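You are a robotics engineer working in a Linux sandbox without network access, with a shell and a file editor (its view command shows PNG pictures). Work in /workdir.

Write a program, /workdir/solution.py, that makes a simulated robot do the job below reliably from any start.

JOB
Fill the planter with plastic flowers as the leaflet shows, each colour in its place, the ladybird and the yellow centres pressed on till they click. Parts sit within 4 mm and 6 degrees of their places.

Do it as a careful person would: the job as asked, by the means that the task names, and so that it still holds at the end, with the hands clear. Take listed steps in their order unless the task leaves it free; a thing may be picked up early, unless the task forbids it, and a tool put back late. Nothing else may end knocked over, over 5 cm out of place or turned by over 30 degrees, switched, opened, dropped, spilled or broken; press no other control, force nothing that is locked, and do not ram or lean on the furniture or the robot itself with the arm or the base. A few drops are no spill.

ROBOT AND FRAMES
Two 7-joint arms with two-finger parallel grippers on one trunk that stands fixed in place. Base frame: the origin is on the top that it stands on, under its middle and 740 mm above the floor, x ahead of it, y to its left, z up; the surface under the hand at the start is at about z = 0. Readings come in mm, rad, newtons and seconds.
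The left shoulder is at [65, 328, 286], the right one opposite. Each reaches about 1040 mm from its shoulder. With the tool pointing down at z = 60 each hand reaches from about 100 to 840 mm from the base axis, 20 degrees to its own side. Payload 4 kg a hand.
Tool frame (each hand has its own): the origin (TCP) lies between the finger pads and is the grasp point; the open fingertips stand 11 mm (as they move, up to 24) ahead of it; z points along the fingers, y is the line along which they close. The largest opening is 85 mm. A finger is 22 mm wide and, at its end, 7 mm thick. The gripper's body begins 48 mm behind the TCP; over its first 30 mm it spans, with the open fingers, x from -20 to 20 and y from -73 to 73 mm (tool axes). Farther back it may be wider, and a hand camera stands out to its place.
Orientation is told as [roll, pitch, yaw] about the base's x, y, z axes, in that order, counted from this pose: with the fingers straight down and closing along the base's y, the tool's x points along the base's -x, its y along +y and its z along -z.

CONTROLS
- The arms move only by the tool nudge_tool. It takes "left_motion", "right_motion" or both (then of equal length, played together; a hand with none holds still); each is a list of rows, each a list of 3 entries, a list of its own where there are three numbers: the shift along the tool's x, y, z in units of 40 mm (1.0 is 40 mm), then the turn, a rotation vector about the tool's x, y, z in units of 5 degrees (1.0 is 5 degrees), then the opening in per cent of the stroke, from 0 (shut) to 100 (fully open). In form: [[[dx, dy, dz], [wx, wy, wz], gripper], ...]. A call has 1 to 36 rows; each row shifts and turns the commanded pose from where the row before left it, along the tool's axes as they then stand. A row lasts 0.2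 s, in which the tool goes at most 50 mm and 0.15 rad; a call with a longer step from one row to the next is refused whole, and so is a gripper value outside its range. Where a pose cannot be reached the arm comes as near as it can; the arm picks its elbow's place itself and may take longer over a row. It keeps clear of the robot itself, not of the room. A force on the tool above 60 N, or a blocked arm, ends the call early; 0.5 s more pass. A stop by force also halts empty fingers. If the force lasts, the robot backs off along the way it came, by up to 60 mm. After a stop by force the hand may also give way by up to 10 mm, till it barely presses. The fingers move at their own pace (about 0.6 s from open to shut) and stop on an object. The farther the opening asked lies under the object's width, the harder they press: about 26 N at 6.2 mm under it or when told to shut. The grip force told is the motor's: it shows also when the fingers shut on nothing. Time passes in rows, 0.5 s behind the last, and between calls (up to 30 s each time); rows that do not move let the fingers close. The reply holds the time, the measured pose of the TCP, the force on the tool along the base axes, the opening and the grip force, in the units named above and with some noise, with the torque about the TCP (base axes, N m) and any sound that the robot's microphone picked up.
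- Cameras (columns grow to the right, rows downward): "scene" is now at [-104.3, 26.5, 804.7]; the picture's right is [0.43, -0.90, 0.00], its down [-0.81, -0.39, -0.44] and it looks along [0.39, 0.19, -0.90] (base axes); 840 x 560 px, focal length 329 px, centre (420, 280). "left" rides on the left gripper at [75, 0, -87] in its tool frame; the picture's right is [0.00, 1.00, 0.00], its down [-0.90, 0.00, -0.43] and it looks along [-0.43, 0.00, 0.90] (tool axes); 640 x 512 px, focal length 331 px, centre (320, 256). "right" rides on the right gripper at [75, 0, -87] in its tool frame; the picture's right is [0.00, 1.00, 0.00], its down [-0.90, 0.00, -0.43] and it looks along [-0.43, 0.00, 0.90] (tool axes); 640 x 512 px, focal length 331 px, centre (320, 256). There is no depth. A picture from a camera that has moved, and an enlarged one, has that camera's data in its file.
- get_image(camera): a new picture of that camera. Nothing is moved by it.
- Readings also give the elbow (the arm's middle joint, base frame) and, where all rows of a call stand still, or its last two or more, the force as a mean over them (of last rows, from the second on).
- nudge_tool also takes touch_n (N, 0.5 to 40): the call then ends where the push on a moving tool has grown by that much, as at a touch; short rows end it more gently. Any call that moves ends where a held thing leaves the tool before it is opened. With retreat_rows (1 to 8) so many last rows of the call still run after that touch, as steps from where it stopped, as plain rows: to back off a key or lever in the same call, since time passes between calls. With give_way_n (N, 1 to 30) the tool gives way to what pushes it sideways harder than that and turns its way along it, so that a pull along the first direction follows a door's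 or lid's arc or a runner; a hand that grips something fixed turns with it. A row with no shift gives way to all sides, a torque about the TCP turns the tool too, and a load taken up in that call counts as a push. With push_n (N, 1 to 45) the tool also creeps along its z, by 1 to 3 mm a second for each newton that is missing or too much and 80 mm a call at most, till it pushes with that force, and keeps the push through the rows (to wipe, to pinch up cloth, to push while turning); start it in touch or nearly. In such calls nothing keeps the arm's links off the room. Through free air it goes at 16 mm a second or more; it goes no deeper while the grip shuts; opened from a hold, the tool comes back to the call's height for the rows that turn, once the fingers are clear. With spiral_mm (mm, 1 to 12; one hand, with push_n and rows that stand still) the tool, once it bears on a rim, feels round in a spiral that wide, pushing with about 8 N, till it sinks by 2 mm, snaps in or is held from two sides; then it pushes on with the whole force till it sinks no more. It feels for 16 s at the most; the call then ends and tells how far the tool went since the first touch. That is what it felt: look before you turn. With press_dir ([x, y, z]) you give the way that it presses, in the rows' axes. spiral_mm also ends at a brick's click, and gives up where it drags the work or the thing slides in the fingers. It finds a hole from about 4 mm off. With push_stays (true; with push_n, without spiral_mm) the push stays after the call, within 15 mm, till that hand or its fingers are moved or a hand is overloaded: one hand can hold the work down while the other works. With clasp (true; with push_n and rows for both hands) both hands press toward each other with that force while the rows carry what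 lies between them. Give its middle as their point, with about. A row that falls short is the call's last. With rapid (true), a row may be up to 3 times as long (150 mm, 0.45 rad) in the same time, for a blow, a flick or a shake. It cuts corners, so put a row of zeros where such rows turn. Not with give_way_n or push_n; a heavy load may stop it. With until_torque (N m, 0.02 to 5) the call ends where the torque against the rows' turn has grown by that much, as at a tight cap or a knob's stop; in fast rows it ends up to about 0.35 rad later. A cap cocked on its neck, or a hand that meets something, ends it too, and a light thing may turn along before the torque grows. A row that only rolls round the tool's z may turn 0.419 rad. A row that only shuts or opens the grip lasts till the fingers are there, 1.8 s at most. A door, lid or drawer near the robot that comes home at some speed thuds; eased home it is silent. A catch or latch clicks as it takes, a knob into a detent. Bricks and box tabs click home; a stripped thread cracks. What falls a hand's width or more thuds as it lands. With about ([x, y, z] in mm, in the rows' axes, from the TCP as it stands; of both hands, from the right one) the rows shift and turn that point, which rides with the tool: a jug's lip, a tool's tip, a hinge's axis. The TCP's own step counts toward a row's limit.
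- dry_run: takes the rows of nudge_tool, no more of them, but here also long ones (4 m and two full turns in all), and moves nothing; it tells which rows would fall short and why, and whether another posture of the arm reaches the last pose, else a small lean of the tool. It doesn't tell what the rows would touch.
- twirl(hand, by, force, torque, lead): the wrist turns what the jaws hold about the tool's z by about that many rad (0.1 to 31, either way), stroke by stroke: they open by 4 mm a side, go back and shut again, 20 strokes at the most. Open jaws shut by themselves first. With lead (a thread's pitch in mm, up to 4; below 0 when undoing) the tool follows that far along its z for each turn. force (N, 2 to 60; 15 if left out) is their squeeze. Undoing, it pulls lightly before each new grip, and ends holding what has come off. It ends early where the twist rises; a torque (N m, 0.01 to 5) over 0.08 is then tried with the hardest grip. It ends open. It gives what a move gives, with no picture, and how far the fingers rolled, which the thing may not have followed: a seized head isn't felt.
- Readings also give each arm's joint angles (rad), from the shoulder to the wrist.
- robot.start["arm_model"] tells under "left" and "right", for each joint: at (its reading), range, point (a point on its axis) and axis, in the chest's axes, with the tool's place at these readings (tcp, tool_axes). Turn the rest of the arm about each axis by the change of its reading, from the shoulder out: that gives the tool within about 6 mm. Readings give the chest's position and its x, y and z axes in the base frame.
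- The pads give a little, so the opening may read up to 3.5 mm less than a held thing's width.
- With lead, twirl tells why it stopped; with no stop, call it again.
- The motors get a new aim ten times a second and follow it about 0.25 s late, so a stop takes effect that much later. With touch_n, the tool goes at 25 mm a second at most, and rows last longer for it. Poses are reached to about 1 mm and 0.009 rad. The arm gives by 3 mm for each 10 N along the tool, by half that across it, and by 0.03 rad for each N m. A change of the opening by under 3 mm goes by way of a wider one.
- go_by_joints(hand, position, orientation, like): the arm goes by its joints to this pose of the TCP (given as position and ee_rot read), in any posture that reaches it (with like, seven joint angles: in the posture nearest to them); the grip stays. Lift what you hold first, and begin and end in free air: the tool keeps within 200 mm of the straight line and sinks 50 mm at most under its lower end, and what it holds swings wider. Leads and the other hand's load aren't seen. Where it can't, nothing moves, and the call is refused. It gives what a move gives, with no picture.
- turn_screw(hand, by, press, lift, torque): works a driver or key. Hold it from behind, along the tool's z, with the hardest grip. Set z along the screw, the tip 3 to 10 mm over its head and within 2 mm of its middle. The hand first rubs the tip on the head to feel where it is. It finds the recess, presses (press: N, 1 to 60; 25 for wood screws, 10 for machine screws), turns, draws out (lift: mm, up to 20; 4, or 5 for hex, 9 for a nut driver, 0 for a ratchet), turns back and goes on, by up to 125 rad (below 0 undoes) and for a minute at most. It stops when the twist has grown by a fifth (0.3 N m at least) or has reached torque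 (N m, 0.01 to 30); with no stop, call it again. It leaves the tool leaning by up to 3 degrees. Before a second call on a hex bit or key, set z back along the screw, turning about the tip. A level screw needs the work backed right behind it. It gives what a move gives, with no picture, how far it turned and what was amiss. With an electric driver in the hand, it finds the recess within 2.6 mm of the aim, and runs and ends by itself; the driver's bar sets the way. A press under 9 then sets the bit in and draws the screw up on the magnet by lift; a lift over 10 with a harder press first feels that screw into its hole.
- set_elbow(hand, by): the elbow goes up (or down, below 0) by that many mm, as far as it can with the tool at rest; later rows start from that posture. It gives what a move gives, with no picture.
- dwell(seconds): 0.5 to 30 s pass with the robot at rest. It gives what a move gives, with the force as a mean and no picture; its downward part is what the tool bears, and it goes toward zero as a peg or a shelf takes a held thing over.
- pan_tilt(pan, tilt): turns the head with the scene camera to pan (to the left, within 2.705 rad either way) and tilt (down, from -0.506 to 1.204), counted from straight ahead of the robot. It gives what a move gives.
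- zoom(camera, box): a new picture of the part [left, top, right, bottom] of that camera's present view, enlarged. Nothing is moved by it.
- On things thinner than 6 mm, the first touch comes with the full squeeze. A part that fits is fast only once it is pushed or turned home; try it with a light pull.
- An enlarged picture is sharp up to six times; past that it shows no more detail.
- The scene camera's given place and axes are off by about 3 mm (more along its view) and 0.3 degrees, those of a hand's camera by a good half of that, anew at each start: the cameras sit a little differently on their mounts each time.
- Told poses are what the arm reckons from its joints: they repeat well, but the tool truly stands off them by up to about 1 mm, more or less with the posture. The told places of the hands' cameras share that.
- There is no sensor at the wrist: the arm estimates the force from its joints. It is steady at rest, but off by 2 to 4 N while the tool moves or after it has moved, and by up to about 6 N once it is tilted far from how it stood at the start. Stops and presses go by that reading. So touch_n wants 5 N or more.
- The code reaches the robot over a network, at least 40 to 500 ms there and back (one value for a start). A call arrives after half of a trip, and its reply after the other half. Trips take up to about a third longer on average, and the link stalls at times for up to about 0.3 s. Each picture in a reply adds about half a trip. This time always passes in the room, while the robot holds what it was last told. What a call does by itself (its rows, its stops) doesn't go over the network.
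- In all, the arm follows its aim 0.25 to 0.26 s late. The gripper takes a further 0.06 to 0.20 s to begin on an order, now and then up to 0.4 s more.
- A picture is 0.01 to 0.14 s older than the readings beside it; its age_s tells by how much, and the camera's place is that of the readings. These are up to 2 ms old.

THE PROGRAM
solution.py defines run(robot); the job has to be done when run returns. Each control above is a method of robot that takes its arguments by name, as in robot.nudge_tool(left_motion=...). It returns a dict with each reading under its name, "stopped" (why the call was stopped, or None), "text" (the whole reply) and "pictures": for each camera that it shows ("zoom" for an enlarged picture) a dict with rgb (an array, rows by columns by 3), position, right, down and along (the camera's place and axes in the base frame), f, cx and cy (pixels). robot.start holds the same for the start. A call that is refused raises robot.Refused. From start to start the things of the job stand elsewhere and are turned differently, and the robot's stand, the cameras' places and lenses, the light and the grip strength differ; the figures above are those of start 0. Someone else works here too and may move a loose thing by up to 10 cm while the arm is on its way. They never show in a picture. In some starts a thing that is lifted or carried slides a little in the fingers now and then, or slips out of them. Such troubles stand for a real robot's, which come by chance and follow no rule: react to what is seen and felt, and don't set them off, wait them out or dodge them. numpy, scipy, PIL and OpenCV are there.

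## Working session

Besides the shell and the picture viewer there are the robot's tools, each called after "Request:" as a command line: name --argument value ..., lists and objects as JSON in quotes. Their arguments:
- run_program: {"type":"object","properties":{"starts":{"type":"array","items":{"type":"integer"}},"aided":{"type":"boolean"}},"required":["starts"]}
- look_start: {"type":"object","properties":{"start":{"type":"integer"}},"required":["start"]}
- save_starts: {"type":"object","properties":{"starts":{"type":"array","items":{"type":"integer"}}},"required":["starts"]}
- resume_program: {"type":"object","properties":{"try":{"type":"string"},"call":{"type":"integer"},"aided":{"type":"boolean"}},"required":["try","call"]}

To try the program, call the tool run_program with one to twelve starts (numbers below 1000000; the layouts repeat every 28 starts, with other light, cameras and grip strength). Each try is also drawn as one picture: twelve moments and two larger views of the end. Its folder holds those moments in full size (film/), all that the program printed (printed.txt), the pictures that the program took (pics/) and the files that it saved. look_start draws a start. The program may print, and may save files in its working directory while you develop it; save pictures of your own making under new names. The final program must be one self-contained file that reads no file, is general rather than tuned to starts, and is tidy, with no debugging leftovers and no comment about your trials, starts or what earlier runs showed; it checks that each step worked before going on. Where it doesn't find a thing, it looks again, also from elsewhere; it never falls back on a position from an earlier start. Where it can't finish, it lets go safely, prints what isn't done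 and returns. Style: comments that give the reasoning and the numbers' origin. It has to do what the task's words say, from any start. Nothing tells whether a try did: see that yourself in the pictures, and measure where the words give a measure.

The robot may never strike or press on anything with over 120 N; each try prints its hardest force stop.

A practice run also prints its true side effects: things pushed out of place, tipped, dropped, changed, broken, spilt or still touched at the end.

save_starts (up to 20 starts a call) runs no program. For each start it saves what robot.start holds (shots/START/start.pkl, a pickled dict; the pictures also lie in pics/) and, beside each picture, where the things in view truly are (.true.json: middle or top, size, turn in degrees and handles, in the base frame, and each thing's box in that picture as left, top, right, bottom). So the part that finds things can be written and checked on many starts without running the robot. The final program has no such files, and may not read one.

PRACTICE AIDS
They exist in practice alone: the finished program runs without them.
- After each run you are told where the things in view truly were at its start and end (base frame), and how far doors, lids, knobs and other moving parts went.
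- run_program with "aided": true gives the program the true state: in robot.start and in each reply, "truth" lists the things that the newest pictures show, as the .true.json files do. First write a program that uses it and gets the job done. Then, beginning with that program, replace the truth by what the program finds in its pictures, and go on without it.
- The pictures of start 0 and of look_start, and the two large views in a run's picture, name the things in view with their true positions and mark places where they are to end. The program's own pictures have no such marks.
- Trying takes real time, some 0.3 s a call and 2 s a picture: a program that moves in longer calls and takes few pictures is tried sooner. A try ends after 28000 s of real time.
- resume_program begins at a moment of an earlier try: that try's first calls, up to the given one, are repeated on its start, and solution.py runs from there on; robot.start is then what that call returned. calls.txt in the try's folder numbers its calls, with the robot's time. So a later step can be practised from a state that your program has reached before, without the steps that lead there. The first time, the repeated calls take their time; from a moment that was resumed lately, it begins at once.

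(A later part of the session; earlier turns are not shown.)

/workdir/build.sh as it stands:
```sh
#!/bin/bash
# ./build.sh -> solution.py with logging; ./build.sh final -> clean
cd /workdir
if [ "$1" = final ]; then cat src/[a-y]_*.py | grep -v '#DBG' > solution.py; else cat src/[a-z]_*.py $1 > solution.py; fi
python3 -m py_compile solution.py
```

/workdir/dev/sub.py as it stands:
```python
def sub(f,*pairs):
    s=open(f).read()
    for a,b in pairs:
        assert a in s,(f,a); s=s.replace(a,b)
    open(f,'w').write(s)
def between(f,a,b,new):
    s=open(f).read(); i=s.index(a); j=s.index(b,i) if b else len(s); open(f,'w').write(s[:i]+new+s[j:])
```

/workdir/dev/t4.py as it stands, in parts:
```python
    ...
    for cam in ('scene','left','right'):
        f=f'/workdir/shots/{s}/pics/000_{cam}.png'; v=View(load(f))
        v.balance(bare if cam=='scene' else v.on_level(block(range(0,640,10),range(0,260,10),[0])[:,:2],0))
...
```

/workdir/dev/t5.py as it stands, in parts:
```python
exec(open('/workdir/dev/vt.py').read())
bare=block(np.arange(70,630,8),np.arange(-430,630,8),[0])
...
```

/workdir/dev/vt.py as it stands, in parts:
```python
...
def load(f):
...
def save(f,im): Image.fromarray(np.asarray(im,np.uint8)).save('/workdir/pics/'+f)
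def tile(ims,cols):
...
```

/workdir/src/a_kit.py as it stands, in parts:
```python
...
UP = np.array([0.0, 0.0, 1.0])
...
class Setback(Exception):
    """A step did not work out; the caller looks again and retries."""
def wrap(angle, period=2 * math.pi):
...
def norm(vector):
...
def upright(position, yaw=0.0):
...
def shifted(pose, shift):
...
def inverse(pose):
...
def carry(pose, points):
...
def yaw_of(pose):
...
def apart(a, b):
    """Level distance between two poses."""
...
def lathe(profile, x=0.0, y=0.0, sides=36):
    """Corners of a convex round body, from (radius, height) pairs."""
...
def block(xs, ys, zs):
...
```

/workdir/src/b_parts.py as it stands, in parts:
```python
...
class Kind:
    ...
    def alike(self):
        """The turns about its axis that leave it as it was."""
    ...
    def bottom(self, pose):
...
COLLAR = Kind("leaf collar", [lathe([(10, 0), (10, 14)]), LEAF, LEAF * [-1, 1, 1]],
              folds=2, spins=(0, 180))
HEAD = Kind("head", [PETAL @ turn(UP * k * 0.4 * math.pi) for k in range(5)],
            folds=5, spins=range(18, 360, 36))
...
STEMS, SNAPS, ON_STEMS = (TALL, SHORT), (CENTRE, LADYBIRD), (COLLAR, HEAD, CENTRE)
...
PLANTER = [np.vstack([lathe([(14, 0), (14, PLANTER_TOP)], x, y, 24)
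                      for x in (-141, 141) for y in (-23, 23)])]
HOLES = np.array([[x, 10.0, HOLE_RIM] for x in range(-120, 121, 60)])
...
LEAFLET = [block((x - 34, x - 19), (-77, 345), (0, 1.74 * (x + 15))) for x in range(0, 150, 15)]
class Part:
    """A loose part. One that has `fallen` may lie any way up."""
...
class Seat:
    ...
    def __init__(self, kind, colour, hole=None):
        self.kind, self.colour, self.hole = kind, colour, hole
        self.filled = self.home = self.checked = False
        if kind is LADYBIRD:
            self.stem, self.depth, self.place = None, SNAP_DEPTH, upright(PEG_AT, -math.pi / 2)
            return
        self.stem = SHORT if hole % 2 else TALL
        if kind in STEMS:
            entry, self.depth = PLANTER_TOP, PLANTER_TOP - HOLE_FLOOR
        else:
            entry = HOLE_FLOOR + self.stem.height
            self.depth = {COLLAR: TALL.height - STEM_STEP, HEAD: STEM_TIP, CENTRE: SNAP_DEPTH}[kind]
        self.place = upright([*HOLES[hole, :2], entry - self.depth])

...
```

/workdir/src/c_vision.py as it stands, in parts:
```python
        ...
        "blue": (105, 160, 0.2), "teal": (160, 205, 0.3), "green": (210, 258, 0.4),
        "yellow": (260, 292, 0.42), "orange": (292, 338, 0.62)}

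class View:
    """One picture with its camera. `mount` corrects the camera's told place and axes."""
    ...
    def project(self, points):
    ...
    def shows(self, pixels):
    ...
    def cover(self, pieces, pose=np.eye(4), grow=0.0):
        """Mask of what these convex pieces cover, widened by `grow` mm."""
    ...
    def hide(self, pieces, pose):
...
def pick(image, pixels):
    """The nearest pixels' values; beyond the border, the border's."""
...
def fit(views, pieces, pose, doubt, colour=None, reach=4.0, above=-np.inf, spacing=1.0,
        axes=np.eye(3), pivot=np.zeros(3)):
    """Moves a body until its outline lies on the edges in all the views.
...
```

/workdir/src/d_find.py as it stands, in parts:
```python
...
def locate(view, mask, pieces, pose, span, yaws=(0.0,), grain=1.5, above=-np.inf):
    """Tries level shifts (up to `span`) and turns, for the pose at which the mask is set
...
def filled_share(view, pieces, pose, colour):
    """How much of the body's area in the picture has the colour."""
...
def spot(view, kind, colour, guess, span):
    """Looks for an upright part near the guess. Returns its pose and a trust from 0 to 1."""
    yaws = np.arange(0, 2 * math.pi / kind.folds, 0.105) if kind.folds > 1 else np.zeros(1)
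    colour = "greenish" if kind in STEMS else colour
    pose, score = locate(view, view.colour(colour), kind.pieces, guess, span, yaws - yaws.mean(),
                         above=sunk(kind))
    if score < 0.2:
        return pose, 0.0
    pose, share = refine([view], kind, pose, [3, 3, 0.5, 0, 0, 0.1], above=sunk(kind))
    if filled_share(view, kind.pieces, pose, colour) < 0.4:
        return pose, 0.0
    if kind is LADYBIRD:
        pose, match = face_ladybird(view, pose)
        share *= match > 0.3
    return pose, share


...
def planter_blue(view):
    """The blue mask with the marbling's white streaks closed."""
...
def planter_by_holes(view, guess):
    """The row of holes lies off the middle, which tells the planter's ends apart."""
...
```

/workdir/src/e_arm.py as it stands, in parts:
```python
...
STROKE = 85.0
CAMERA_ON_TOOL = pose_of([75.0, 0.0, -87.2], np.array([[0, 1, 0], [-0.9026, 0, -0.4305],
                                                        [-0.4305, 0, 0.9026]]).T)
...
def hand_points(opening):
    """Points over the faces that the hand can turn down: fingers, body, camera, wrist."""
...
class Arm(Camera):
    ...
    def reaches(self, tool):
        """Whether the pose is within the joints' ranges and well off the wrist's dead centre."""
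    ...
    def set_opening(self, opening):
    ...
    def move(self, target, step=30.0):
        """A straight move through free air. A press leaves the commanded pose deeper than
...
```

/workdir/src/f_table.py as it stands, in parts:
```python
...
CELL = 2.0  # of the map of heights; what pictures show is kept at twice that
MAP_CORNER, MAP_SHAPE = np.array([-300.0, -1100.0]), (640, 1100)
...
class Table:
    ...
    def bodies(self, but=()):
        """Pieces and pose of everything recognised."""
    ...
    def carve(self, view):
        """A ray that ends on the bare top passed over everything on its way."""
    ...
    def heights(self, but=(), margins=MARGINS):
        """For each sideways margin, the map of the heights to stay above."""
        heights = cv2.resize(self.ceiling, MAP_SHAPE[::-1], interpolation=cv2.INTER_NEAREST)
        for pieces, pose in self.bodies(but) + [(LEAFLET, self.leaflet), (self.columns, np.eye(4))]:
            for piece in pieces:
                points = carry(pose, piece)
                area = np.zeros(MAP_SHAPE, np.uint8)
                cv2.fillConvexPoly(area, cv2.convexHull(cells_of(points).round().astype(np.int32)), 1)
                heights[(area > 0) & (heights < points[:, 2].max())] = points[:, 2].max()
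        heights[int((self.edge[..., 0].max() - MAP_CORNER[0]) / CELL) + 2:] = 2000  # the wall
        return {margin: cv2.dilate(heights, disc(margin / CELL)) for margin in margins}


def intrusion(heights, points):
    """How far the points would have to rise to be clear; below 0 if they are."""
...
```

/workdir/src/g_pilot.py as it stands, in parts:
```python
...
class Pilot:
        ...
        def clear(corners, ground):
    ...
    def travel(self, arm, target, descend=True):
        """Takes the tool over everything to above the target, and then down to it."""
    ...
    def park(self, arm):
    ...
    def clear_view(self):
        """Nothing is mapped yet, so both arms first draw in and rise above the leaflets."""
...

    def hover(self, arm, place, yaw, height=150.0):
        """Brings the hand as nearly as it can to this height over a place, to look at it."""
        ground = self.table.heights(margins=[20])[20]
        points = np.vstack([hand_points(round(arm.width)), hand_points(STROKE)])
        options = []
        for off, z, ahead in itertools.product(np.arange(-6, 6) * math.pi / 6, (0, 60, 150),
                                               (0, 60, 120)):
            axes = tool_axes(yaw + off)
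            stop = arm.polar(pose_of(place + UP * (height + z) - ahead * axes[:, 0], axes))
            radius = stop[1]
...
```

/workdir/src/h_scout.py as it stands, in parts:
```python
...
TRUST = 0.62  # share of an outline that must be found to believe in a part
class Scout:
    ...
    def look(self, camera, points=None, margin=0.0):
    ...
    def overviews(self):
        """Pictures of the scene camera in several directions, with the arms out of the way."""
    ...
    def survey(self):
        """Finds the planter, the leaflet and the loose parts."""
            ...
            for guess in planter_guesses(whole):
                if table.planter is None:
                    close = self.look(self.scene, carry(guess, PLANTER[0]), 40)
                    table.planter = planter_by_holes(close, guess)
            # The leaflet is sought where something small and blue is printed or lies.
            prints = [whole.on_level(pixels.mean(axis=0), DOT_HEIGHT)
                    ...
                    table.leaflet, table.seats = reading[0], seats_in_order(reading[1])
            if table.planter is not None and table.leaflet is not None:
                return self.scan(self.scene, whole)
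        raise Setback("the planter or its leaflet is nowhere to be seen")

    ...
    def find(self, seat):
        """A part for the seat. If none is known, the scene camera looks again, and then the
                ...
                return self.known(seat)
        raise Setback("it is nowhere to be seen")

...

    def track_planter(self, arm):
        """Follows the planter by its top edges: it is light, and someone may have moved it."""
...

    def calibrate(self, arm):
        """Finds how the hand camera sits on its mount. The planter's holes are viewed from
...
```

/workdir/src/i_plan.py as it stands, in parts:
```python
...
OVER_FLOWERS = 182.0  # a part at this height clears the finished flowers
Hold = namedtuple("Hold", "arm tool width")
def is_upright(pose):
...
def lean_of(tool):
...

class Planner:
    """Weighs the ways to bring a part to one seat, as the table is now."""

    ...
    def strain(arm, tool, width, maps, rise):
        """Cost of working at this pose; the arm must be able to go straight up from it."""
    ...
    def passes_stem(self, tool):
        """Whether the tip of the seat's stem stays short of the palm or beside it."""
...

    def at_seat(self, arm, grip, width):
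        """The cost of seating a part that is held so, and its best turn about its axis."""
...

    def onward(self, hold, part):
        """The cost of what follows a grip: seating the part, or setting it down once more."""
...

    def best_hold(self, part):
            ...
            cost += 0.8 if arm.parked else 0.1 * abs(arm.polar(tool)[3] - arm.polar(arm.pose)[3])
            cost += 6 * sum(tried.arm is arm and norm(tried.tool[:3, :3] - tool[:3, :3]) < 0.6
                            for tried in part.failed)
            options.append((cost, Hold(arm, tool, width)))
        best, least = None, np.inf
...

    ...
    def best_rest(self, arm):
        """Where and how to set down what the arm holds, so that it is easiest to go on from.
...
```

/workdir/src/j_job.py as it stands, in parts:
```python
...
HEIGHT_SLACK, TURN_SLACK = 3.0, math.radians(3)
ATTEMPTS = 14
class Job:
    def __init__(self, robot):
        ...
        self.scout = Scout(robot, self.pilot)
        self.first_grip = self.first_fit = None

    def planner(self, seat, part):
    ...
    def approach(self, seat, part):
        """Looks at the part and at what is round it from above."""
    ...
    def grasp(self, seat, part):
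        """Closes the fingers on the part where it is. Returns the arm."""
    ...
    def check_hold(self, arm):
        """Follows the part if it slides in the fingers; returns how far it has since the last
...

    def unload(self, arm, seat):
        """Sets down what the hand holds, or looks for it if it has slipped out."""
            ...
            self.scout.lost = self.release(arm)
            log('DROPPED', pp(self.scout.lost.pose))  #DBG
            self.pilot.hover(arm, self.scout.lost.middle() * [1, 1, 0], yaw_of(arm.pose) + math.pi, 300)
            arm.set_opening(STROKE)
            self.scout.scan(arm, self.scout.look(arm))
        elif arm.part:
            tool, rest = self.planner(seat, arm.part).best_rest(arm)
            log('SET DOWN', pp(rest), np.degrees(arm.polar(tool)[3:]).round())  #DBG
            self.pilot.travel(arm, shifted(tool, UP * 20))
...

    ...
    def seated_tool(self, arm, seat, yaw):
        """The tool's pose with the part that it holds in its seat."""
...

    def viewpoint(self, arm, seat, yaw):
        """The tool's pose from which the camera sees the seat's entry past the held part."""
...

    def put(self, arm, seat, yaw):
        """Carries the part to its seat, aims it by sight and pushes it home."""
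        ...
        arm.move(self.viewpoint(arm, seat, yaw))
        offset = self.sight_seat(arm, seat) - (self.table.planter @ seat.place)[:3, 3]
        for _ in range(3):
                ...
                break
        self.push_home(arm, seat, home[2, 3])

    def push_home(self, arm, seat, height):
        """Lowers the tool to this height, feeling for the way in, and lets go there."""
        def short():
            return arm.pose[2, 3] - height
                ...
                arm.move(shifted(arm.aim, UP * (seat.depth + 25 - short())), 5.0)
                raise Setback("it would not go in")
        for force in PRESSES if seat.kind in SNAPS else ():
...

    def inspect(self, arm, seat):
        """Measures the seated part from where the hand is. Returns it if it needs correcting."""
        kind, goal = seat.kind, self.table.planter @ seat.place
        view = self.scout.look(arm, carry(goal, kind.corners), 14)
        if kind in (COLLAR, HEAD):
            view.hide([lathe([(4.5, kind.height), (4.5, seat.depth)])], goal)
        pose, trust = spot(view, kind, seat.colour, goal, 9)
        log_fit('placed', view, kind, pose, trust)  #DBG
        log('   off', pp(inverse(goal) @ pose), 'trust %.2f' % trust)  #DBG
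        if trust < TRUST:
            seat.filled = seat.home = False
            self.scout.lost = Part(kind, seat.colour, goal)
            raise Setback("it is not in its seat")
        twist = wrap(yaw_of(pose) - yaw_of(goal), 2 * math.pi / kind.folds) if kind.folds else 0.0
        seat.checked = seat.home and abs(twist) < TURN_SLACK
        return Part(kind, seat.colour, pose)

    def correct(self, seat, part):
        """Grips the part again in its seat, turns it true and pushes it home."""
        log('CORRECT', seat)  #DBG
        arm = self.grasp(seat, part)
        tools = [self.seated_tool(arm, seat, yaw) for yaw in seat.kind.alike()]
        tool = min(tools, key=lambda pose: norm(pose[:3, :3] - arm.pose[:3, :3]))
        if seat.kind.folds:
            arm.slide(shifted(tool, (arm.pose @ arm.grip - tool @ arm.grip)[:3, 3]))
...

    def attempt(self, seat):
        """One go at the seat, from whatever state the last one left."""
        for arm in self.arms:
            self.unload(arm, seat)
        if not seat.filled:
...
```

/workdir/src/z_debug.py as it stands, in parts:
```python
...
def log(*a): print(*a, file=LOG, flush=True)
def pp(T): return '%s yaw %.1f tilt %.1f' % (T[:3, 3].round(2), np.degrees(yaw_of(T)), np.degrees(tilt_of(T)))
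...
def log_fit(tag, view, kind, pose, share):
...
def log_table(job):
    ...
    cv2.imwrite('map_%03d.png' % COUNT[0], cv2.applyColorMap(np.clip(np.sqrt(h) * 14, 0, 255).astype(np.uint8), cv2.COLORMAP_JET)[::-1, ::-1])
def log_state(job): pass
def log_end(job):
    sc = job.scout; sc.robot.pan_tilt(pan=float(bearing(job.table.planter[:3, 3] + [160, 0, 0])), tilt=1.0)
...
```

```bash
cd /workdir && cat > /tmp/e.py <<'EOF'
import sys; sys.path.insert(0,'dev')
from sub import *
sub('src/d_find.py', ("""    if filled_share(view, kind.pieces, pose, colour) < 0.4:
""", """    # Glare can whiten more than half of a glossy part.
    if filled_share(view, kind.pieces, pose, colour) < (0.45 if colour == "white" else 0.2):
"""))
sub('src/c_vision.py', ('"orange": (292, 338, 0.62)', '"orange": (292, 338, 0.55)'))
sub('src/b_parts.py', ("""        self.filled = self.home = self.checked = False
""", """        self.filled = self.home = self.checked = False
        self.attempts = self.unseen = 0
        self.failed = []  # holds with which a part could not be seated
"""))
between('src/h_scout.py', "    def track_planter(", "    def calibrate(", '''    def match_planter(self, view):
        """Updates the planter's pose if the view shows it. A part of its outline fits in many
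        places, so it counts as moved only if it fits clearly better elsewhere."""
        table, hidden = self.table, view.hidden

        def fitted(guess):
            for seat in table.seats:
                if seat.filled:
                    view.hidden = view.hidden | view.cover(seat.kind.pieces, guess @ seat.place, 4)
            result = fit([view], PLANTER, guess, [3, 3, 0, 0, 0, 0.05], reach=9.0, spacing=3.0)
            log_fit('planter', view, PLANTER, *result)  #DBG
            view.hidden = hidden
            return result

        pose, share = fitted(table.planter)
        if share < 0.93:
            moved = fitted(locate(view, planter_blue(view), PLANTER, table.planter, 115,
                                  np.arange(-12, 13) * 0.05, grain=6.0)[0])
            if moved[1] > share + 0.07:
                pose, share = moved
        if share > TRUST:
            table.planter = pose
        return share > TRUST

    def track_planter(self, arm):
        """Follows the planter: it is light, and someone may have moved it."""
        view = self.look(arm)
        if arm.part:
            view.hide(arm.part.kind.pieces, view.tool @ arm.grip)
        if not self.match_planter(view):
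            found = any(self.match_planter(whole) for whole in self.overviews())
            raise Setback("the planter " + ("has been moved" if found else "is out of sight"))

''')
sub('src/h_scout.py', ("""        raise Setback("it is nowhere to be seen")""", """        self.doubted.clear()
        raise Setback("it is nowhere to be seen")"""))
sub('src/g_pilot.py',
("def hover(self, arm, place, yaw, height=150.0):", "def hover(self, arm, place, yaw, height=150.0, aside=0.0):"),
('''to this height over a place, to look at it."""''', '''to this height over a place, to look at it.
        Standing `aside` toward the camera's side makes the view more slanting."""'''),
("place + UP * (height + z) - ahead * axes[:, 0], axes)", "place + UP * (height + z) + (aside - ahead) * axes[:, 0], axes)"))
between('src/i_plan.py', "    def at_seat(", "    def onward(", '''    def viewpoint(self, arm, tool):
        """For a tool pose at the seat, the pose from which the camera sees the seat's entry
        past the held part; None if the arm has no room for that."""
        seat, planter = self.seat, self.table.planter
        if seat.kind not in ON_STEMS:
            there = shifted(tool, UP * seat.depth - 45 * tool[:3, 2])
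            return there if arm.reaches(there) else None
        # Rays that slope by less than 0.4 to the fingers pass any part. The best one crosses
        # the row a little off the vertical: no green lies behind the tip, and an error in
        # height hardly shows as a shift.
        tool = shifted(tool, UP * (OVER_FLOWERS - seat.place[2, 3]))
        rays = block([-0.26, -0.08, 0.1], [-0.25, 0, 0.25], [1]) @ tool[:3, :3].T
        rays /= -rays[:, 2:]
        along, across, _ = np.abs(rays @ planter[:3, :3]).T
        to_tip = carry(planter @ seat.place, UP * seat.depth) - (tool @ CAMERA_ON_TOOL)[:3, 3]
        for ray in rays[np.argsort(np.hypot(along, across - 0.3))]:
            there = shifted(tool, to_tip + ray * to_tip[2])
            if arm.reaches(there) and intrusion(self.maps[6], carry(there, hand_points(50))) < -12:
                return there
        return None

    def at_seat(self, arm, grip, width):
        """The cost of seating a part that is held so, and its best turn about its axis."""
        seat, options = self.seat, []
        rise = OVER_FLOWERS - seat.place[2, 3] + 10
        for yaw in seat.kind.alike() if arm.calibrated else []:
            tool = self.table.planter @ seat.place @ upright([0, 0, 0], yaw) @ inverse(grip)
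            if lean_of(tool) < 0.82 and self.passes_stem(tool):
                # Seen along the row, the stems would hide one another.
                along = abs(tool[:3, 0] @ self.table.planter[:3, 0])
                cost = self.strain(arm, tool, width, self.seat_maps, rise)
                cost += 2 * along ** 4 + 12 * lean_of(tool) + reluctance(seat.failed, arm, tool)
                options.append((cost, yaw, tool))
        for cost, yaw, tool in sorted(options, key=lambda option: option[0]):
            if cost < np.inf and self.viewpoint(arm, tool) is not None:
                return cost, yaw
        return np.inf, 0.0

''')
sub('src/i_plan.py', ("""            cost += 6 * sum(tried.arm is arm and norm(tried.tool[:3, :3] - tool[:3, :3]) < 0.6
                            for tried in part.failed)
""", """            cost += reluctance(part.failed, arm, tool)
"""),
("class Planner:", '''def reluctance(failed, arm, tool):
    """The cost of trying again much as in the holds that failed."""
    return 6 * sum(hold.arm is arm and norm(hold.tool[:3, :3] - tool[:3, :3]) < 0.6
                   for hold in failed)


class Planner:'''))
between('src/j_job.py', "    def viewpoint(", "        offset = self.sight_seat", '''    def put(self, arm, seat):
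        """Carries the part to its seat, aims it by sight and pushes it home. Returns False,
        still holding it, if it cannot be seated as it is held."""
        seen_from = None
        for _ in range(4):
            planner = self.planner(seat, arm.part)
            if seen_from is None:
                cost, yaw = planner.at_seat(arm, arm.grip, arm.width)
            tool = planner.viewpoint(arm, self.seated_tool(arm, seat, yaw))
            if cost == np.inf or tool is None:
                return False
            if seen_from is not None and apart(tool, seen_from) < 10:
                break
            planter = self.table.planter
            lift = max(OVER_FLOWERS - seat.kind.bottom(tool @ arm.grip), 0)
            self.pilot.travel(arm, shifted(tool, UP * lift))
            self.check_hold(arm)
            self.scout.track_planter(arm)
            moved = np.abs(carry(planter, HOLES) - carry(self.table.planter, HOLES)).max() > 10
            seen_from = None if moved else tool
        else:
            raise Setback("the planter does not stay where it is")
        seat.failed.append(Hold(arm, tool, arm.width))
        arm.move(tool)
''')
sub('src/j_job.py', ("""        self.push_home(arm, seat, home[2, 3])

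    def push_home""", """        self.push_home(arm, seat, home[2, 3])
        seat.failed.pop()
        return True

    def push_home"""))
between('src/j_job.py', "    def inspect(", "    def correct(", '''    def inspect(self, arm, seat):
        """Measures the seated part from where the hand is, and returns it."""
        table = self.table
        kind, goal = seat.kind, table.planter @ seat.place
        view = self.scout.look(arm, carry(goal, kind.corners), 14)
        if kind in (COLLAR, HEAD):
            view.hide([lathe([(4.5, kind.height), (4.5, seat.depth)])], goal)
        for other in table.seats:
            if other.filled and other.place[2, 3] >= seat.place[2, 3] + kind.height:
                view.hidden |= view.cover(other.kind.pieces, table.planter @ other.place, 2)
        pose, trust = spot(view, kind, seat.colour, goal, 9)
        log_fit('placed', view, kind, pose, trust)  #DBG
        log('   off', pp(inverse(goal) @ pose), 'trust %.2f' % trust)  #DBG
        if trust < TRUST:
            seat.unseen += 1
            if seat.unseen % 3 == 0:  # it has been sought from above and from both sides
                seat.filled = seat.home = False
                self.scout.lost = Part(kind, seat.colour, goal)
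            raise Setback("it is not to be seen in its seat")
        twist = wrap(yaw_of(pose) - yaw_of(goal), 2 * math.pi / kind.folds) if kind.folds else 0.0
        seat.unseen, seat.checked = 0, seat.home and abs(twist) < TURN_SLACK
        return Part(kind, seat.colour, pose)

''')
between('src/j_job.py', "    def attempt(", None, '''    # ------------------------------------------------------------ the whole job

    def attempt(self, seat):
        """One go at the seat, from whatever state the last one left."""
        for arm in self.arms:
            self.unload(arm, seat)
        if seat.filled:
            top = carry(self.table.planter @ seat.place, UP * seat.kind.height)
            arm = min(self.arms, key=lambda a: (not a.calibrated,
                                                norm(a.shoulder - top) + 250 * a.parked))
            yaw = yaw_of(self.table.planter) + math.pi * (seat.unseen + 0.5)
            self.pilot.hover(arm, top, yaw, 120, aside=70 * (seat.kind is COLLAR))
            arm.set_opening(STROKE)
            self.scout.track_planter(arm)
        else:
            part = self.scout.find(seat)
            self.approach(seat, part)
            arm = self.grasp(seat, part)
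            arm.move(shifted(arm.aim, UP * (55 if part.kind in STEMS else 30)), 12.0)
            if not ((is_upright(part.pose) or part.kind in STEMS) and self.put(arm, seat)):
                return  # the next attempt sets it down where it can be gripped better
        part = self.inspect(arm, seat)
        if not seat.checked:
            self.inspect(self.correct(seat, part), seat)

    def prepare(self):
        """Finds the kit and calibrates the hand cameras. Returns whether the work can begin."""
        for _ in range(4):
            try:
                if self.table.edge is None:
                    self.pilot.clear_view()
                if self.table.planter is None or not self.table.seats:
                    self.scout.survey()
                    log_table(self)  #DBG
                for arm in self.arms:
                    if not arm.calibrated:
                        self.scout.calibrate(arm)
                break
            except Setback as setback:
                print(f"Getting ready: {setback}.")
                self.arms.reverse()  # one arm's trouble must not hold up the other
        return any(arm.calibrated for arm in self.arms)

    def work_through(self):
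        """Always works on the first seat that is not known to be right. It stops at one that
        stays empty, since the later steps build on the earlier ones."""
        while True:
            seat = next((seat for seat in self.table.seats
                         if not seat.checked and (seat.attempts < ATTEMPTS or not seat.home)), None)
            if seat is None or seat.attempts >= ATTEMPTS:
                return
            seat.attempts += 1
            log('=====', seat, seat.attempts, 'cpu %.0f real %.0f' % (time.process_time(), time.time() - T0))  #DBG
            try:
                self.attempt(seat)
            except Setback as setback:
                print(f"The {seat}: {setback}.")

    def doubt_turns(self):
        """Collars and heads sit loose on their stems, so a knock may have turned them."""
        for seat in self.table.seats:
            if seat.kind.folds:
                seat.checked = False

    def finish(self):
        """Sets down anything still held, takes the hands clear and tells what is left."""
        for arm, _ in itertools.product(self.arms, range(3)):
            try:
                if arm.part:
                    self.unload(arm, self.table.seats[0])
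                self.pilot.park(arm)
            except Setback as setback:
                print(f"Clearing the {arm.name} hand: {setback}.")
        left = [str(seat) for seat in self.table.seats if not seat.checked]
        if left or not self.table.seats:
            print("Not done:", ", ".join(left) or "the whole kit")
        else:
            print("The planter is finished.")
        log_end(self)  #DBG


def run(robot):
    job = Job(robot)
    if job.prepare():
        job.work_through()
        if all(seat.home for seat in job.table.seats):
            job.doubt_turns()
            job.work_through()
    job.finish()
''')
sub('src/j_job.py', ("""            log('DROPPED', pp(self.scout.lost.pose))  #DBG
""", """            log('DROPPED', pp(self.scout.lost.pose))  #DBG
            if apart(self.scout.lost.pose, self.table.planter) < 220:
                self.doubt_turns()
"""),
("""            tool, rest = self.planner(seat, arm.part).best_rest(arm)
""", """            seat = next((seat for seat in self.table.seats if not seat.filled), self.table.seats[0])
            tool, rest = self.planner(seat, arm.part).best_rest(arm)
"""),
("def unload(self, arm, seat):", "def unload(self, arm):"), ("self.unload(arm, seat)", "self.unload(arm)"),
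("""                if arm.part:
                    self.unload(arm, self.table.seats[0])
""", """                self.unload(arm)
"""))
sub('src/f_table.py', ("""        for pieces, pose in self.bodies(but) + [(LEAFLET, self.leaflet), (self.columns, np.eye(4))]:
""", """        fixed = [(self.columns, np.eye(4))] + [(LEAFLET, self.leaflet)] * (self.leaflet is not None)
        for pieces, pose in self.bodies(but) + fixed:
"""))
sub('src/z_debug.py', ("def log_state(job): pass\n", """_print = print
def print(*a, **k):
    if 'file' in k: return _print(*a, **k)
    log('PRINT', *a)
    if str(a[0]).startswith(('Not', 'The planter is fin', 'CRASH')): _print(*(str(x)[:80] for x in a))
"""))
EOF
python3 /tmp/e.py && ./build.sh && sed -n '/def correct/,/def attempt/p' src/j_job.py
```

```text
    def correct(self, seat, part):
        """Grips the part again in its seat, turns it true and pushes it home."""
        log('CORRECT', seat)  #DBG
        arm = self.grasp(seat, part)
        tools = [self.seated_tool(arm, seat, yaw) for yaw in seat.kind.alike()]
        tool = min(tools, key=lambda pose: norm(pose[:3, :3] - arm.pose[:3, :3]))
        if seat.kind.folds:
            arm.slide(shifted(tool, (arm.pose @ arm.grip - tool @ arm.grip)[:3, 3]))
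        self.push_home(arm, seat, tool[2, 3])
        return arm

    # ------------------------------------------------------------ the whole job

    def attempt(self, seat):
```

```bash
cd /workdir && cat > /tmp/e.py <<'EOF'
import sys; sys.path.insert(0,'dev')
from sub import *
sub('src/j_job.py',
("""                raise Setback("it would not go in")""", """                seat.filled = seat.home = False
                raise Setback("it would not go in")"""),
("""            if seat.unseen % 3 == 0:  # it has been sought from above and from both sides
                seat.filled = seat.home = False
                self.scout.lost = Part(kind, seat.colour, goal)
""", """            if seat.unseen % 3 == 0:  # it has been sought from both sides
                later = table.seats[table.seats.index(seat) + 1:]
                if any(other.filled and other.hole == seat.hole for other in later):
                    seat.attempts = ATTEMPTS  # it cannot have left, so it is only hidden
                else:
                    seat.filled = seat.home = False
                    self.scout.lost = Part(kind, seat.colour, goal)
"""),
("""                if self.table.planter is None or not self.table.seats:
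                    self.scout.survey()
                    log_table(self)  #DBG
""", """                self.scout.survey()
                log_table(self)  #DBG
"""),
("except Setback as setback:", "except self.setbacks as setback:"),
("""        self.first_grip = self.first_fit = None
""", """        self.setbacks = Setback, robot.Refused
        self.first_grip = self.first_fit = None
"""),
("return any(arm.calibrated for arm in self.arms)", "return self.table.planter is not None and any(arm.calibrated for arm in self.arms)"))
sub('src/h_scout.py', ("""        table = self.table
        for whole in self.overviews():
            table.carve(whole)
""", """        table, planter = self.table, None
        for whole in self.overviews():
            table.carve(whole)
"""),
("""                if table.planter is None:
                    close = self.look(self.scene, carry(guess, PLANTER[0]), 40)
                    table.planter = planter_by_holes(close, guess)
""", """                if planter is None:
                    close = self.look(self.scene, carry(guess, PLANTER[0]), 40)
                    planter = planter_by_holes(close, guess)
"""),
("""            if table.planter is not None and table.leaflet is not None:
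""", """            if planter is not None and table.leaflet is not None:
                table.planter = planter
"""))
sub('src/f_table.py', ("""        heights[int((self.edge[..., 0].max() - MAP_CORNER[0]) / CELL) + 2:] = 2000  # the wall
""", """        if self.edge is not None:  # a wall stands behind the table
            heights[int((self.edge[..., 0].max() - MAP_CORNER[0]) / CELL) + 2:] = 2000
"""))
EOF
python3 /tmp/e.py && ./build.sh
```

```text
(no output)
```

Request:
run_program --starts '[1,4,2,17]'

```text
start 1: the program ran to its end; ended at 1175 s after 719 calls; force stops 0; side effects: none; picture: runs/017_start1/film.png
truly, at the start (base frame, mm): marbled planter middle [379.0, 153.0, 24.0], turned -69.0 degrees; tall stem middle [484.0, -98.0, 78.0], turned -87.0 degrees; flower head middle [338.0, 368.0, 6.0], turned -45.0 degrees; leaf collar middle [211.0, 171.0, 7.0], turned -92.0 degrees; short stem middle [489.0, -190.0, 58.0], turned -87.0 degrees; flower head middle [298.0, 497.0, 6.0], turned -113.0 degrees; tall stem middle [487.0, -144.0, 78.0], turned -87.0 degrees; flower head middle [254.0, 579.0, 6.0], turned -68.0 degrees; leaf collar middle [483.0, 383.0, 7.0], turned -143.0 degrees; short stem middle [482.0, -52.0, 58.0], turned -87.0 degrees; tall stem middle [491.0, -236.0, 78.0], turned -87.0 degrees; flower head middle [510.0, 480.0, 6.0], turned 158.0 degrees; leaf collar middle [188.0, 388.0, 7.0], turned -27.0 degrees; flower centre middle [153.0, 78.0, 7.0], turned -144.0 degrees; flower centre middle [548.0, -172.0, 7.0], turned 108.0 degrees; flower centre middle [256.0, -51.0, 7.0], turned -36.0 degrees
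truly, at the end (base frame, mm): marbled planter middle [379.0, 153.0, 24.0], turned -69.0 degrees; tall stem middle [344.0, 269.0, 84.0], turned -35.0 degrees; flower head middle [338.0, 368.0, 6.0], turned -45.0 degrees; leaf collar middle [344.0, 269.0, 77.0], turned 111.0 degrees; short stem middle [410.0, 101.0, 64.0], turned -6.0 degrees; flower head middle [367.0, 211.0, 103.0], turned -67.0 degrees; tall stem middle [388.0, 157.0, 84.0], turned -51.0 degrees; flower head middle [254.0, 579.0, 6.0], turned -68.0 degrees; leaf collar middle [432.0, 46.0, 77.0], turned 111.0 degrees; short stem middle [366.0, 213.0, 64.0], turned 19.0 degrees; flower head middle [105.0, 454.0, 6.0], turned 104.0 degrees; tall stem middle [432.0, 45.0, 84.0], turned -51.0 degrees; flower head middle [510.0, 480.0, 6.0], turned 158.0 degrees; leaf collar middle [388.0, 157.0, 77.0], turned -69.0 degrees; flower centre middle [366.0, 213.0, 116.0], turned 102.0 degrees; flower centre middle [548.0, -172.0, 7.0], turned 108.0 degrees
Not done: orange head of flower 4, yellow centre of flower 4, red head of flower 1, yellow

start 4: the program ran to its end; ended at 508 s after 338 calls; force stops 0; side effects: none; picture: runs/017_start4/film.png
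truly, at the start (base frame, mm): marbled planter middle [213.0, -39.0, 24.0], turned -143.0 degrees; tall stem middle [485.0, -336.0, 78.0], turned -90.0 degrees; flower head middle [380.0, 395.0, 6.0], turned 87.0 degrees; leaf collar middle [274.0, 314.0, 7.0], turned -95.0 degrees; short stem middle [485.0, -428.0, 58.0], turned -90.0 degrees; flower head middle [447.0, -67.0, 6.0], turned 74.0 degrees; tall stem middle [485.0, -382.0, 78.0], turned -90.0 degrees; flower head middle [496.0, 361.0, 6.0], turned -95.0 degrees; leaf collar middle [134.0, 248.0, 7.0], turned 55.0 degrees; short stem middle [485.0, -290.0, 58.0], turned -90.0 degrees; flower head middle [219.0, 209.0, 6.0], turned 114.0 degrees; tall stem middle [485.0, -474.0, 78.0], turned -90.0 degrees; flower head middle [436.0, 195.0, 6.0], turned 53.0 degrees; leaf collar middle [501.0, 278.0, 7.0], turned 64.0 degrees; flower centre middle [148.0, -255.0, 7.0], turned 176.0 degrees; flower centre middle [44.0, -248.0, 7.0], turned -70.0 degrees
truly, at the end (base frame, mm): marbled planter middle [213.0, -39.0, 24.0], turned -143.0 degrees; tall stem middle [314.0, 26.0, 84.0], turned -54.0 degrees; flower head middle [380.0, 395.0, 6.0], turned 87.0 degrees; leaf collar middle [274.0, 314.0, 7.0], turned -95.0 degrees; short stem middle [171.0, -83.0, 64.0], turned -54.0 degrees; flower head middle [447.0, -67.0, 6.0], turned 74.0 degrees; tall stem middle [219.0, -47.0, 84.0], turned -23.0 degrees; flower head middle [496.0, 361.0, 6.0], turned -95.0 degrees; leaf collar middle [134.0, 248.0, 7.0], turned 55.0 degrees; short stem middle [266.0, -11.0, 64.0], turned 98.0 degrees; flower head middle [219.0, 209.0, 6.0], turned 114.0 degrees; tall stem middle [123.0, -120.0, 84.0], turned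 -38.0 degrees; flower head middle [436.0, 195.0, 6.0], turned 53.0 degrees; leaf collar middle [501.0, 278.0, 7.0], turned 64.0 degrees; flower centre middle [148.0, -255.0, 7.0], turned 176.0 degrees; flower centre middle [44.0, -248.0, 7.0], turned -70.0 degrees
Not done: teal leaf collar of flower 1, teal leaf collar of flower 3, teal leaf collar of

start 2: the program ran to its end; ended at 941 s after 523 calls; force stops 0; side effects: none; picture: runs/017_start2/film.png
truly, at the start (base frame, mm): marbled planter middle [250.0, 10.0, 24.0], turned -90.0 degrees; tall stem middle [390.0, -290.0, 78.0], turned -83.0 degrees; flower head middle [418.0, 195.0, 6.0], turned -175.0 degrees; leaf collar middle [373.0, -93.0, 7.0], turned 104.0 degrees; short stem middle [402.0, -381.0, 58.0], turned -83.0 degrees; flower head middle [141.0, 21.0, 6.0], turned 166.0 degrees; tall stem middle [396.0, -336.0, 78.0], turned -83.0 degrees; flower head middle [334.0, 202.0, 6.0], turned -103.0 degrees; leaf collar middle [393.0, 122.0, 7.0], turned 22.0 degrees; short stem middle [384.0, -245.0, 58.0], turned -83.0 degrees; flower head middle [175.0, 265.0, 6.0], turned -153.0 degrees; tall stem middle [408.0, -427.0, 78.0], turned -83.0 degrees; flower head middle [404.0, 393.0, 6.0], turned 117.0 degrees; leaf collar middle [227.0, 357.0, 7.0], turned 172.0 degrees; flower centre middle [216.0, -181.0, 7.0], turned 34.0 degrees; flower centre middle [250.0, -255.0, 7.0], turned -118.0 degrees
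truly, at the end (base frame, mm): marbled planter middle [250.0, 10.0, 24.0], turned -90.0 degrees; tall stem middle [390.0, -290.0, 78.0], turned -83.0 degrees; flower head middle [418.0, 195.0, 6.0], turned -175.0 degrees; leaf collar middle [373.0, -93.0, 7.0], turned 104.0 degrees; short stem middle [402.0, -381.0, 58.0], turned -83.0 degrees; flower head middle [141.0, 21.0, 6.0], turned 166.0 degrees; tall stem middle [396.0, -336.0, 78.0], turned -83.0 degrees; flower head middle [334.0, 202.0, 6.0], turned -103.0 degrees; leaf collar middle [393.0, 122.0, 7.0], turned 22.0 degrees; short stem middle [384.0, -245.0, 58.0], turned -83.0 degrees; flower head middle [175.0, 265.0, 6.0], turned -153.0 degrees; tall stem middle [408.0, -427.0, 78.0], turned -83.0 degrees; flower head middle [404.0, 393.0, 6.0], turned 117.0 degrees; leaf collar middle [227.0, 357.0, 7.0], turned 172.0 degrees; flower centre middle [216.0, -181.0, 7.0], turned 34.0 degrees; flower centre middle [250.0, -255.0, 7.0], turned -118.0 degrees
Not done: red ladybird, green short stem of flower 2, green short stem of flower 4, green

start 17: the program ran to its end; ended at 39 s after 20 calls; force stops 0; side effects: none; picture: runs/017_start17/film.png
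truly, at the start (base frame, mm): marbled planter middle [183.0, 549.0, 24.0], turned -154.0 degrees; tall stem middle [486.0, 266.0, 78.0], turned -85.0 degrees; flower head middle [642.0, 823.0, 6.0], turned -35.0 degrees; leaf collar middle [295.0, 371.0, 7.0], turned -113.0 degrees; short stem middle [494.0, 174.0, 58.0], turned -85.0 degrees; flower head middle [494.0, 532.0, 6.0], turned 154.0 degrees; tall stem middle [490.0, 220.0, 78.0], turned -85.0 degrees; flower head middle [190.0, 720.0, 6.0], turned 66.0 degrees; leaf collar middle [425.0, 685.0, 7.0], turned -159.0 degrees; short stem middle [482.0, 312.0, 58.0], turned -85.0 degrees; flower head middle [419.0, 839.0, 6.0], turned -133.0 degrees; tall stem middle [498.0, 129.0, 78.0], turned -85.0 degrees; flower head middle [317.0, 869.0, 6.0], turned 78.0 degrees; leaf collar middle [104.0, 766.0, 7.0], turned -54.0 degrees; flower centre middle [174.0, 342.0, 7.0], turned 155.0 degrees; flower centre middle [166.0, 179.0, 7.0], turned 101.0 degrees
truly, at the end (base frame, mm): marbled planter middle [183.0, 549.0, 24.0], turned -154.0 degrees; tall stem middle [486.0, 266.0, 78.0], turned -85.0 degrees; flower head middle [642.0, 823.0, 6.0], turned -35.0 degrees; leaf collar middle [295.0, 371.0, 7.0], turned -113.0 degrees; short stem middle [494.0, 174.0, 58.0], turned -85.0 degrees; flower head middle [494.0, 532.0, 6.0], turned 154.0 degrees; tall stem middle [490.0, 220.0, 78.0], turned -85.0 degrees; leaf collar middle [425.0, 685.0, 7.0], turned -159.0 degrees; short stem middle [482.0, 312.0, 58.0], turned -85.0 degrees; flower head middle [419.0, 839.0, 6.0], turned -133.0 degrees; tall stem middle [498.0, 129.0, 78.0], turned -85.0 degrees; flower head middle [317.0, 869.0, 6.0],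 turned 78.0 degrees; leaf collar middle [104.0, 766.0, 7.0], turned -54.0 degrees; flower centre middle [174.0, 342.0, 7.0], turned 155.0 degrees; flower centre middle [166.0, 179.0, 7.0], turned 101.0 degrees; flower centre middle [461.0, 400.0, 7.0], turned 173.0 degrees
Not done: the whole kit
CRASH TypeError("'NoneType' object is not subscriptable")
```

```bash
cd /workdir; for s in 1 4 2 17; do echo "--- $s"; grep 'PRINT\|DROPPED' runs/017_start$s/log.txt | cut -c1-260 | uniq -c | head -24; grep '=====' runs/017_start$s/log.txt | sed -n '7p;$p'; done
```

```text
--- 1
      4 PRINT Getting ready: the planter has been moved.
      1 PRINT The teal leaf collar of flower 3: it is no longer where it was seen.
      1 PRINT The white head of flower 2: it is no longer where it was seen.
     14 PRINT The orange head of flower 4: the fingers cannot get at it.
      1 PRINT Not done: orange head of flower 4, yellow centre of flower 4, red head of flower 1, yellow centre of flower 1, purple head of flower 3, yellow centre of flower 3, pink head of flower 5, yellow centre of flower 5
===== teal leaf collar of flower 1 1 cpu 67 real 529
===== orange head of flower 4 14 cpu 150 real 1069
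--- 4
      2 PRINT Getting ready: the planter has been moved.
     14 PRINT The teal leaf collar of flower 1: the fingers cannot get at it.
      1 PRINT Not done: teal leaf collar of flower 1, teal leaf collar of flower 3, teal leaf collar of flower 5, white head of flower 2, yellow centre of flower 2, orange head of flower 4, yellow centre of flower 4, red head of flower 1, yellow centre of flower 1, pu
===== teal leaf collar of flower 1 1 cpu 53 real 405
===== teal leaf collar of flower 1 14 cpu 68 real 476
--- 2
      1 PRINT The red ladybird: it has slid too far in the fingers.
      4 PRINT The red ladybird: it is no longer where it was seen.
      1 PRINT The red ladybird: it is nowhere to be seen.
      5 PRINT The red ladybird: it is no longer where it was seen.
      1 PRINT Not done: red ladybird, green short stem of flower 2, green short stem of flower 4, green tall stem of flower 1, green tall stem of flower 3, green tall stem of flower 5, teal leaf collar of flower 1, teal leaf collar of flower 3, teal leaf collar of flo
===== red ladybird 7 cpu 58 real 399
===== red ladybird 14 cpu 118 real 754
--- 17
      1 PRINT Getting ready: the right arm did not arrive (stopped (right hand): the arm was blocked; the commanded pose is now the measured one).
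      3 PRINT Getting ready: the right arm did not arrive (stopped (right hand): the arm was blocked (hand on something outside); the commanded pose is now the measured one).
      3 PRINT Clearing the right hand: the right arm did not arrive (stopped (right hand): the arm was blocked (hand on something outside); the commanded pose is now the measured one).
      1 PRINT Not done: the whole kit
      1 PRINT CRASH TypeError("'NoneType' object is not subscriptable")
```

```bash
cd /workdir && cut -c1-200 runs/017_start17/log.txt | head -12; python3 - <<'EOF'
import pickle
s=pickle.load(open('/workdir/shots/17/start.pkl','rb'))
for k in s:
    if k not in('pictures','arm_model','text','truth'): print(k,s[k])
print(s['arm_model']['right']['point'][0], s['arm_model']['left']['point'][0])
EOF
ls runs/017_start17/film
```

```text
  . l 0.0 __init__>__init__ [435.7, 613.5, 310.0] [0.0, 0.0, 0.0] F [0.0, 0.0, 0.0] w 85.3 0.2 q3 0.401  
  . r 0.0 __init__>__init__ [373.8, 44.3, 261.3] [0.0, 0.0, 0.0] F [0.0, 0.0, 0.0] w 85.3 0.0 q3 -0.009  
  . l 1.9 prepare>clear_view>move [363.3, 558.5, 420.4] [0.002, 0.0, 0.0] F [0.9, 0.8, -2.0] w 85.3 0.0 q3 0.415  
  . r 3.9 prepare>clear_view>move [304.3, -38.7, 420.2] [0.004, -0.002, 0.0] F [-2.1, 0.2, -0.6] w 85.3 0.1 q3 -0.047  
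  . l 11.8 prepare>clear_view>swing [-205.0, 693.6, 419.9] [-0.004, -0.002, -0.944] F [-0.1, 0.5, 0.2] w 85.3 0.0 q3 0.077  
  . r 17.8 prepare>clear_view>swing [82.6, -644.0, 423.3] [0.042, -0.047, 2.33] F [-1.4, 0.0, -1.6] w 85.3 0.0 q3 0.339 stopped (right hand): the arm was blocked; the commanded pose is now the measure
PRINT Getting ready: the right arm did not arrive (stopped (right hand): the arm was blocked; the commanded pose is now the measured one).
  . r 18.6 prepare>clear_view>move [91.1, -635.1, 420.4] [-0.005, -0.054, 2.335] F [-1.5, -1.3, -0.9] w 85.3 0.1 q3 0.342  
  . l 19.9 prepare>clear_view>move [-162.2, 636.8, 420.3] [-0.004, 0.0, -0.944] F [-0.4, 1.6, 0.0] w 85.3 0.2 q3 0.084  
  . r 21.2 prepare>clear_view>swing [89.7, -634.5, 421.4] [-0.01, -0.059, 2.287] F [-1.3, 0.8, -1.5] w 85.3 0.0 q3 0.349 stopped (right hand): the arm was blocked (hand on something outside); the comm
PRINT Getting ready: the right arm did not arrive (stopped (right hand): the arm was blocked (hand on something outside); the commanded pose is now the measured one).
  . l 22.1 prepare>clear_view>move [-162.2, 637.9, 420.3] [-0.004, -0.002, -0.944] F [-1.0, 0.1, -0.1] w 85.3 0.0 q3 0.084  
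stopped None
time 0.0
left_position [435.7, 613.5, 310.0]
left_ee_rot [0.0, 0.0, 0.0]
left_ft_force [0.0, 0.0, 0.0]
left_wrist_torque [0.0, 0.0, 0.0]
left_grip_width 85.3
left_finger_force 0.2
left_joint angles [-0.387, 0.401, 0.401, 1.365, -0.155, 1.407, -2.356]
left_elbow [212.0, 399.2, 671.9]
right_position [373.8, 44.3, 261.3]
right_ee_rot [0.0, 0.0, 0.0]
right_ft_force [0.0, 0.0, 0.0]
right_wrist_torque [0.0, 0.0, 0.0]
right_grip_width 85.3
right_finger_force 0.0
right_joint angles [0.866, 0.463, -0.009, 1.403, 0.003, 1.276, 2.267]
right_elbow [186.1, -191.0, 662.1]
chest position [0.2, -0.2, 285.8]
chest axes [[1.0, 0.0004, 0.0], [-0.0004, 1.0, 0.0], [0.0, 0.0, 1.0]]
head pan, tilt [0.73, 0.965]
[60.0, -330.0, -128.3] [60.0, 330.0, -128.3]
00_0s.png
01_12s.png
02_12s.png
03_18s.png
04_18s.png
05_23s.png
06_23s.png
07_29s.png
08_29s.png
09_34s.png
10_34s.png
11_39s.png
```

View /workdir/runs/017_start17/film.png

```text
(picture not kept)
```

```bash
cd /workdir && cat > dev/t6.py <<'EOF'
exec(open('/workdir/dev/vt.py').read())
xs=np.arange(1000,-300,-10.);ys=np.arange(1600,-1600,-10.)
G=np.zeros((len(xs),len(ys),3));G[...,0]=xs[:,None];G[...,1]=ys[None]
ims=[]
for s in range(28):
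    im=np.zeros(G.shape,np.uint8)
    for cam in ('left','right','scene'):
        v=View(load(f'/workdir/shots/{s}/pics/000_{cam}.png'))
        px=v.project(G); ok=v.shows(px)&((G-v.eye)@v.axes[:,2]>10)
        if cam!='scene': ok&=px[...,1]<290
        im[ok]=pick(v.rgb,px)[ok]
    for y in range(-1500,1501,500): cv2.line(im,(int((1600-y)/10),122),(int((1600-y)/10),129),(255,0,0),1)
    for y in (330,-330): cv2.circle(im,(int((1600-y)/10),94),3,(255,0,0),-1)
    cv2.putText(im,str(s),(2,14),0,.5,(255,255,0),1)
    ims.append(im)
save('a.png',cv2.resize(tile(ims,4),None,fx=1.25,fy=1.25))
EOF
python3 dev/t6.py
```

```text
(no output)
```

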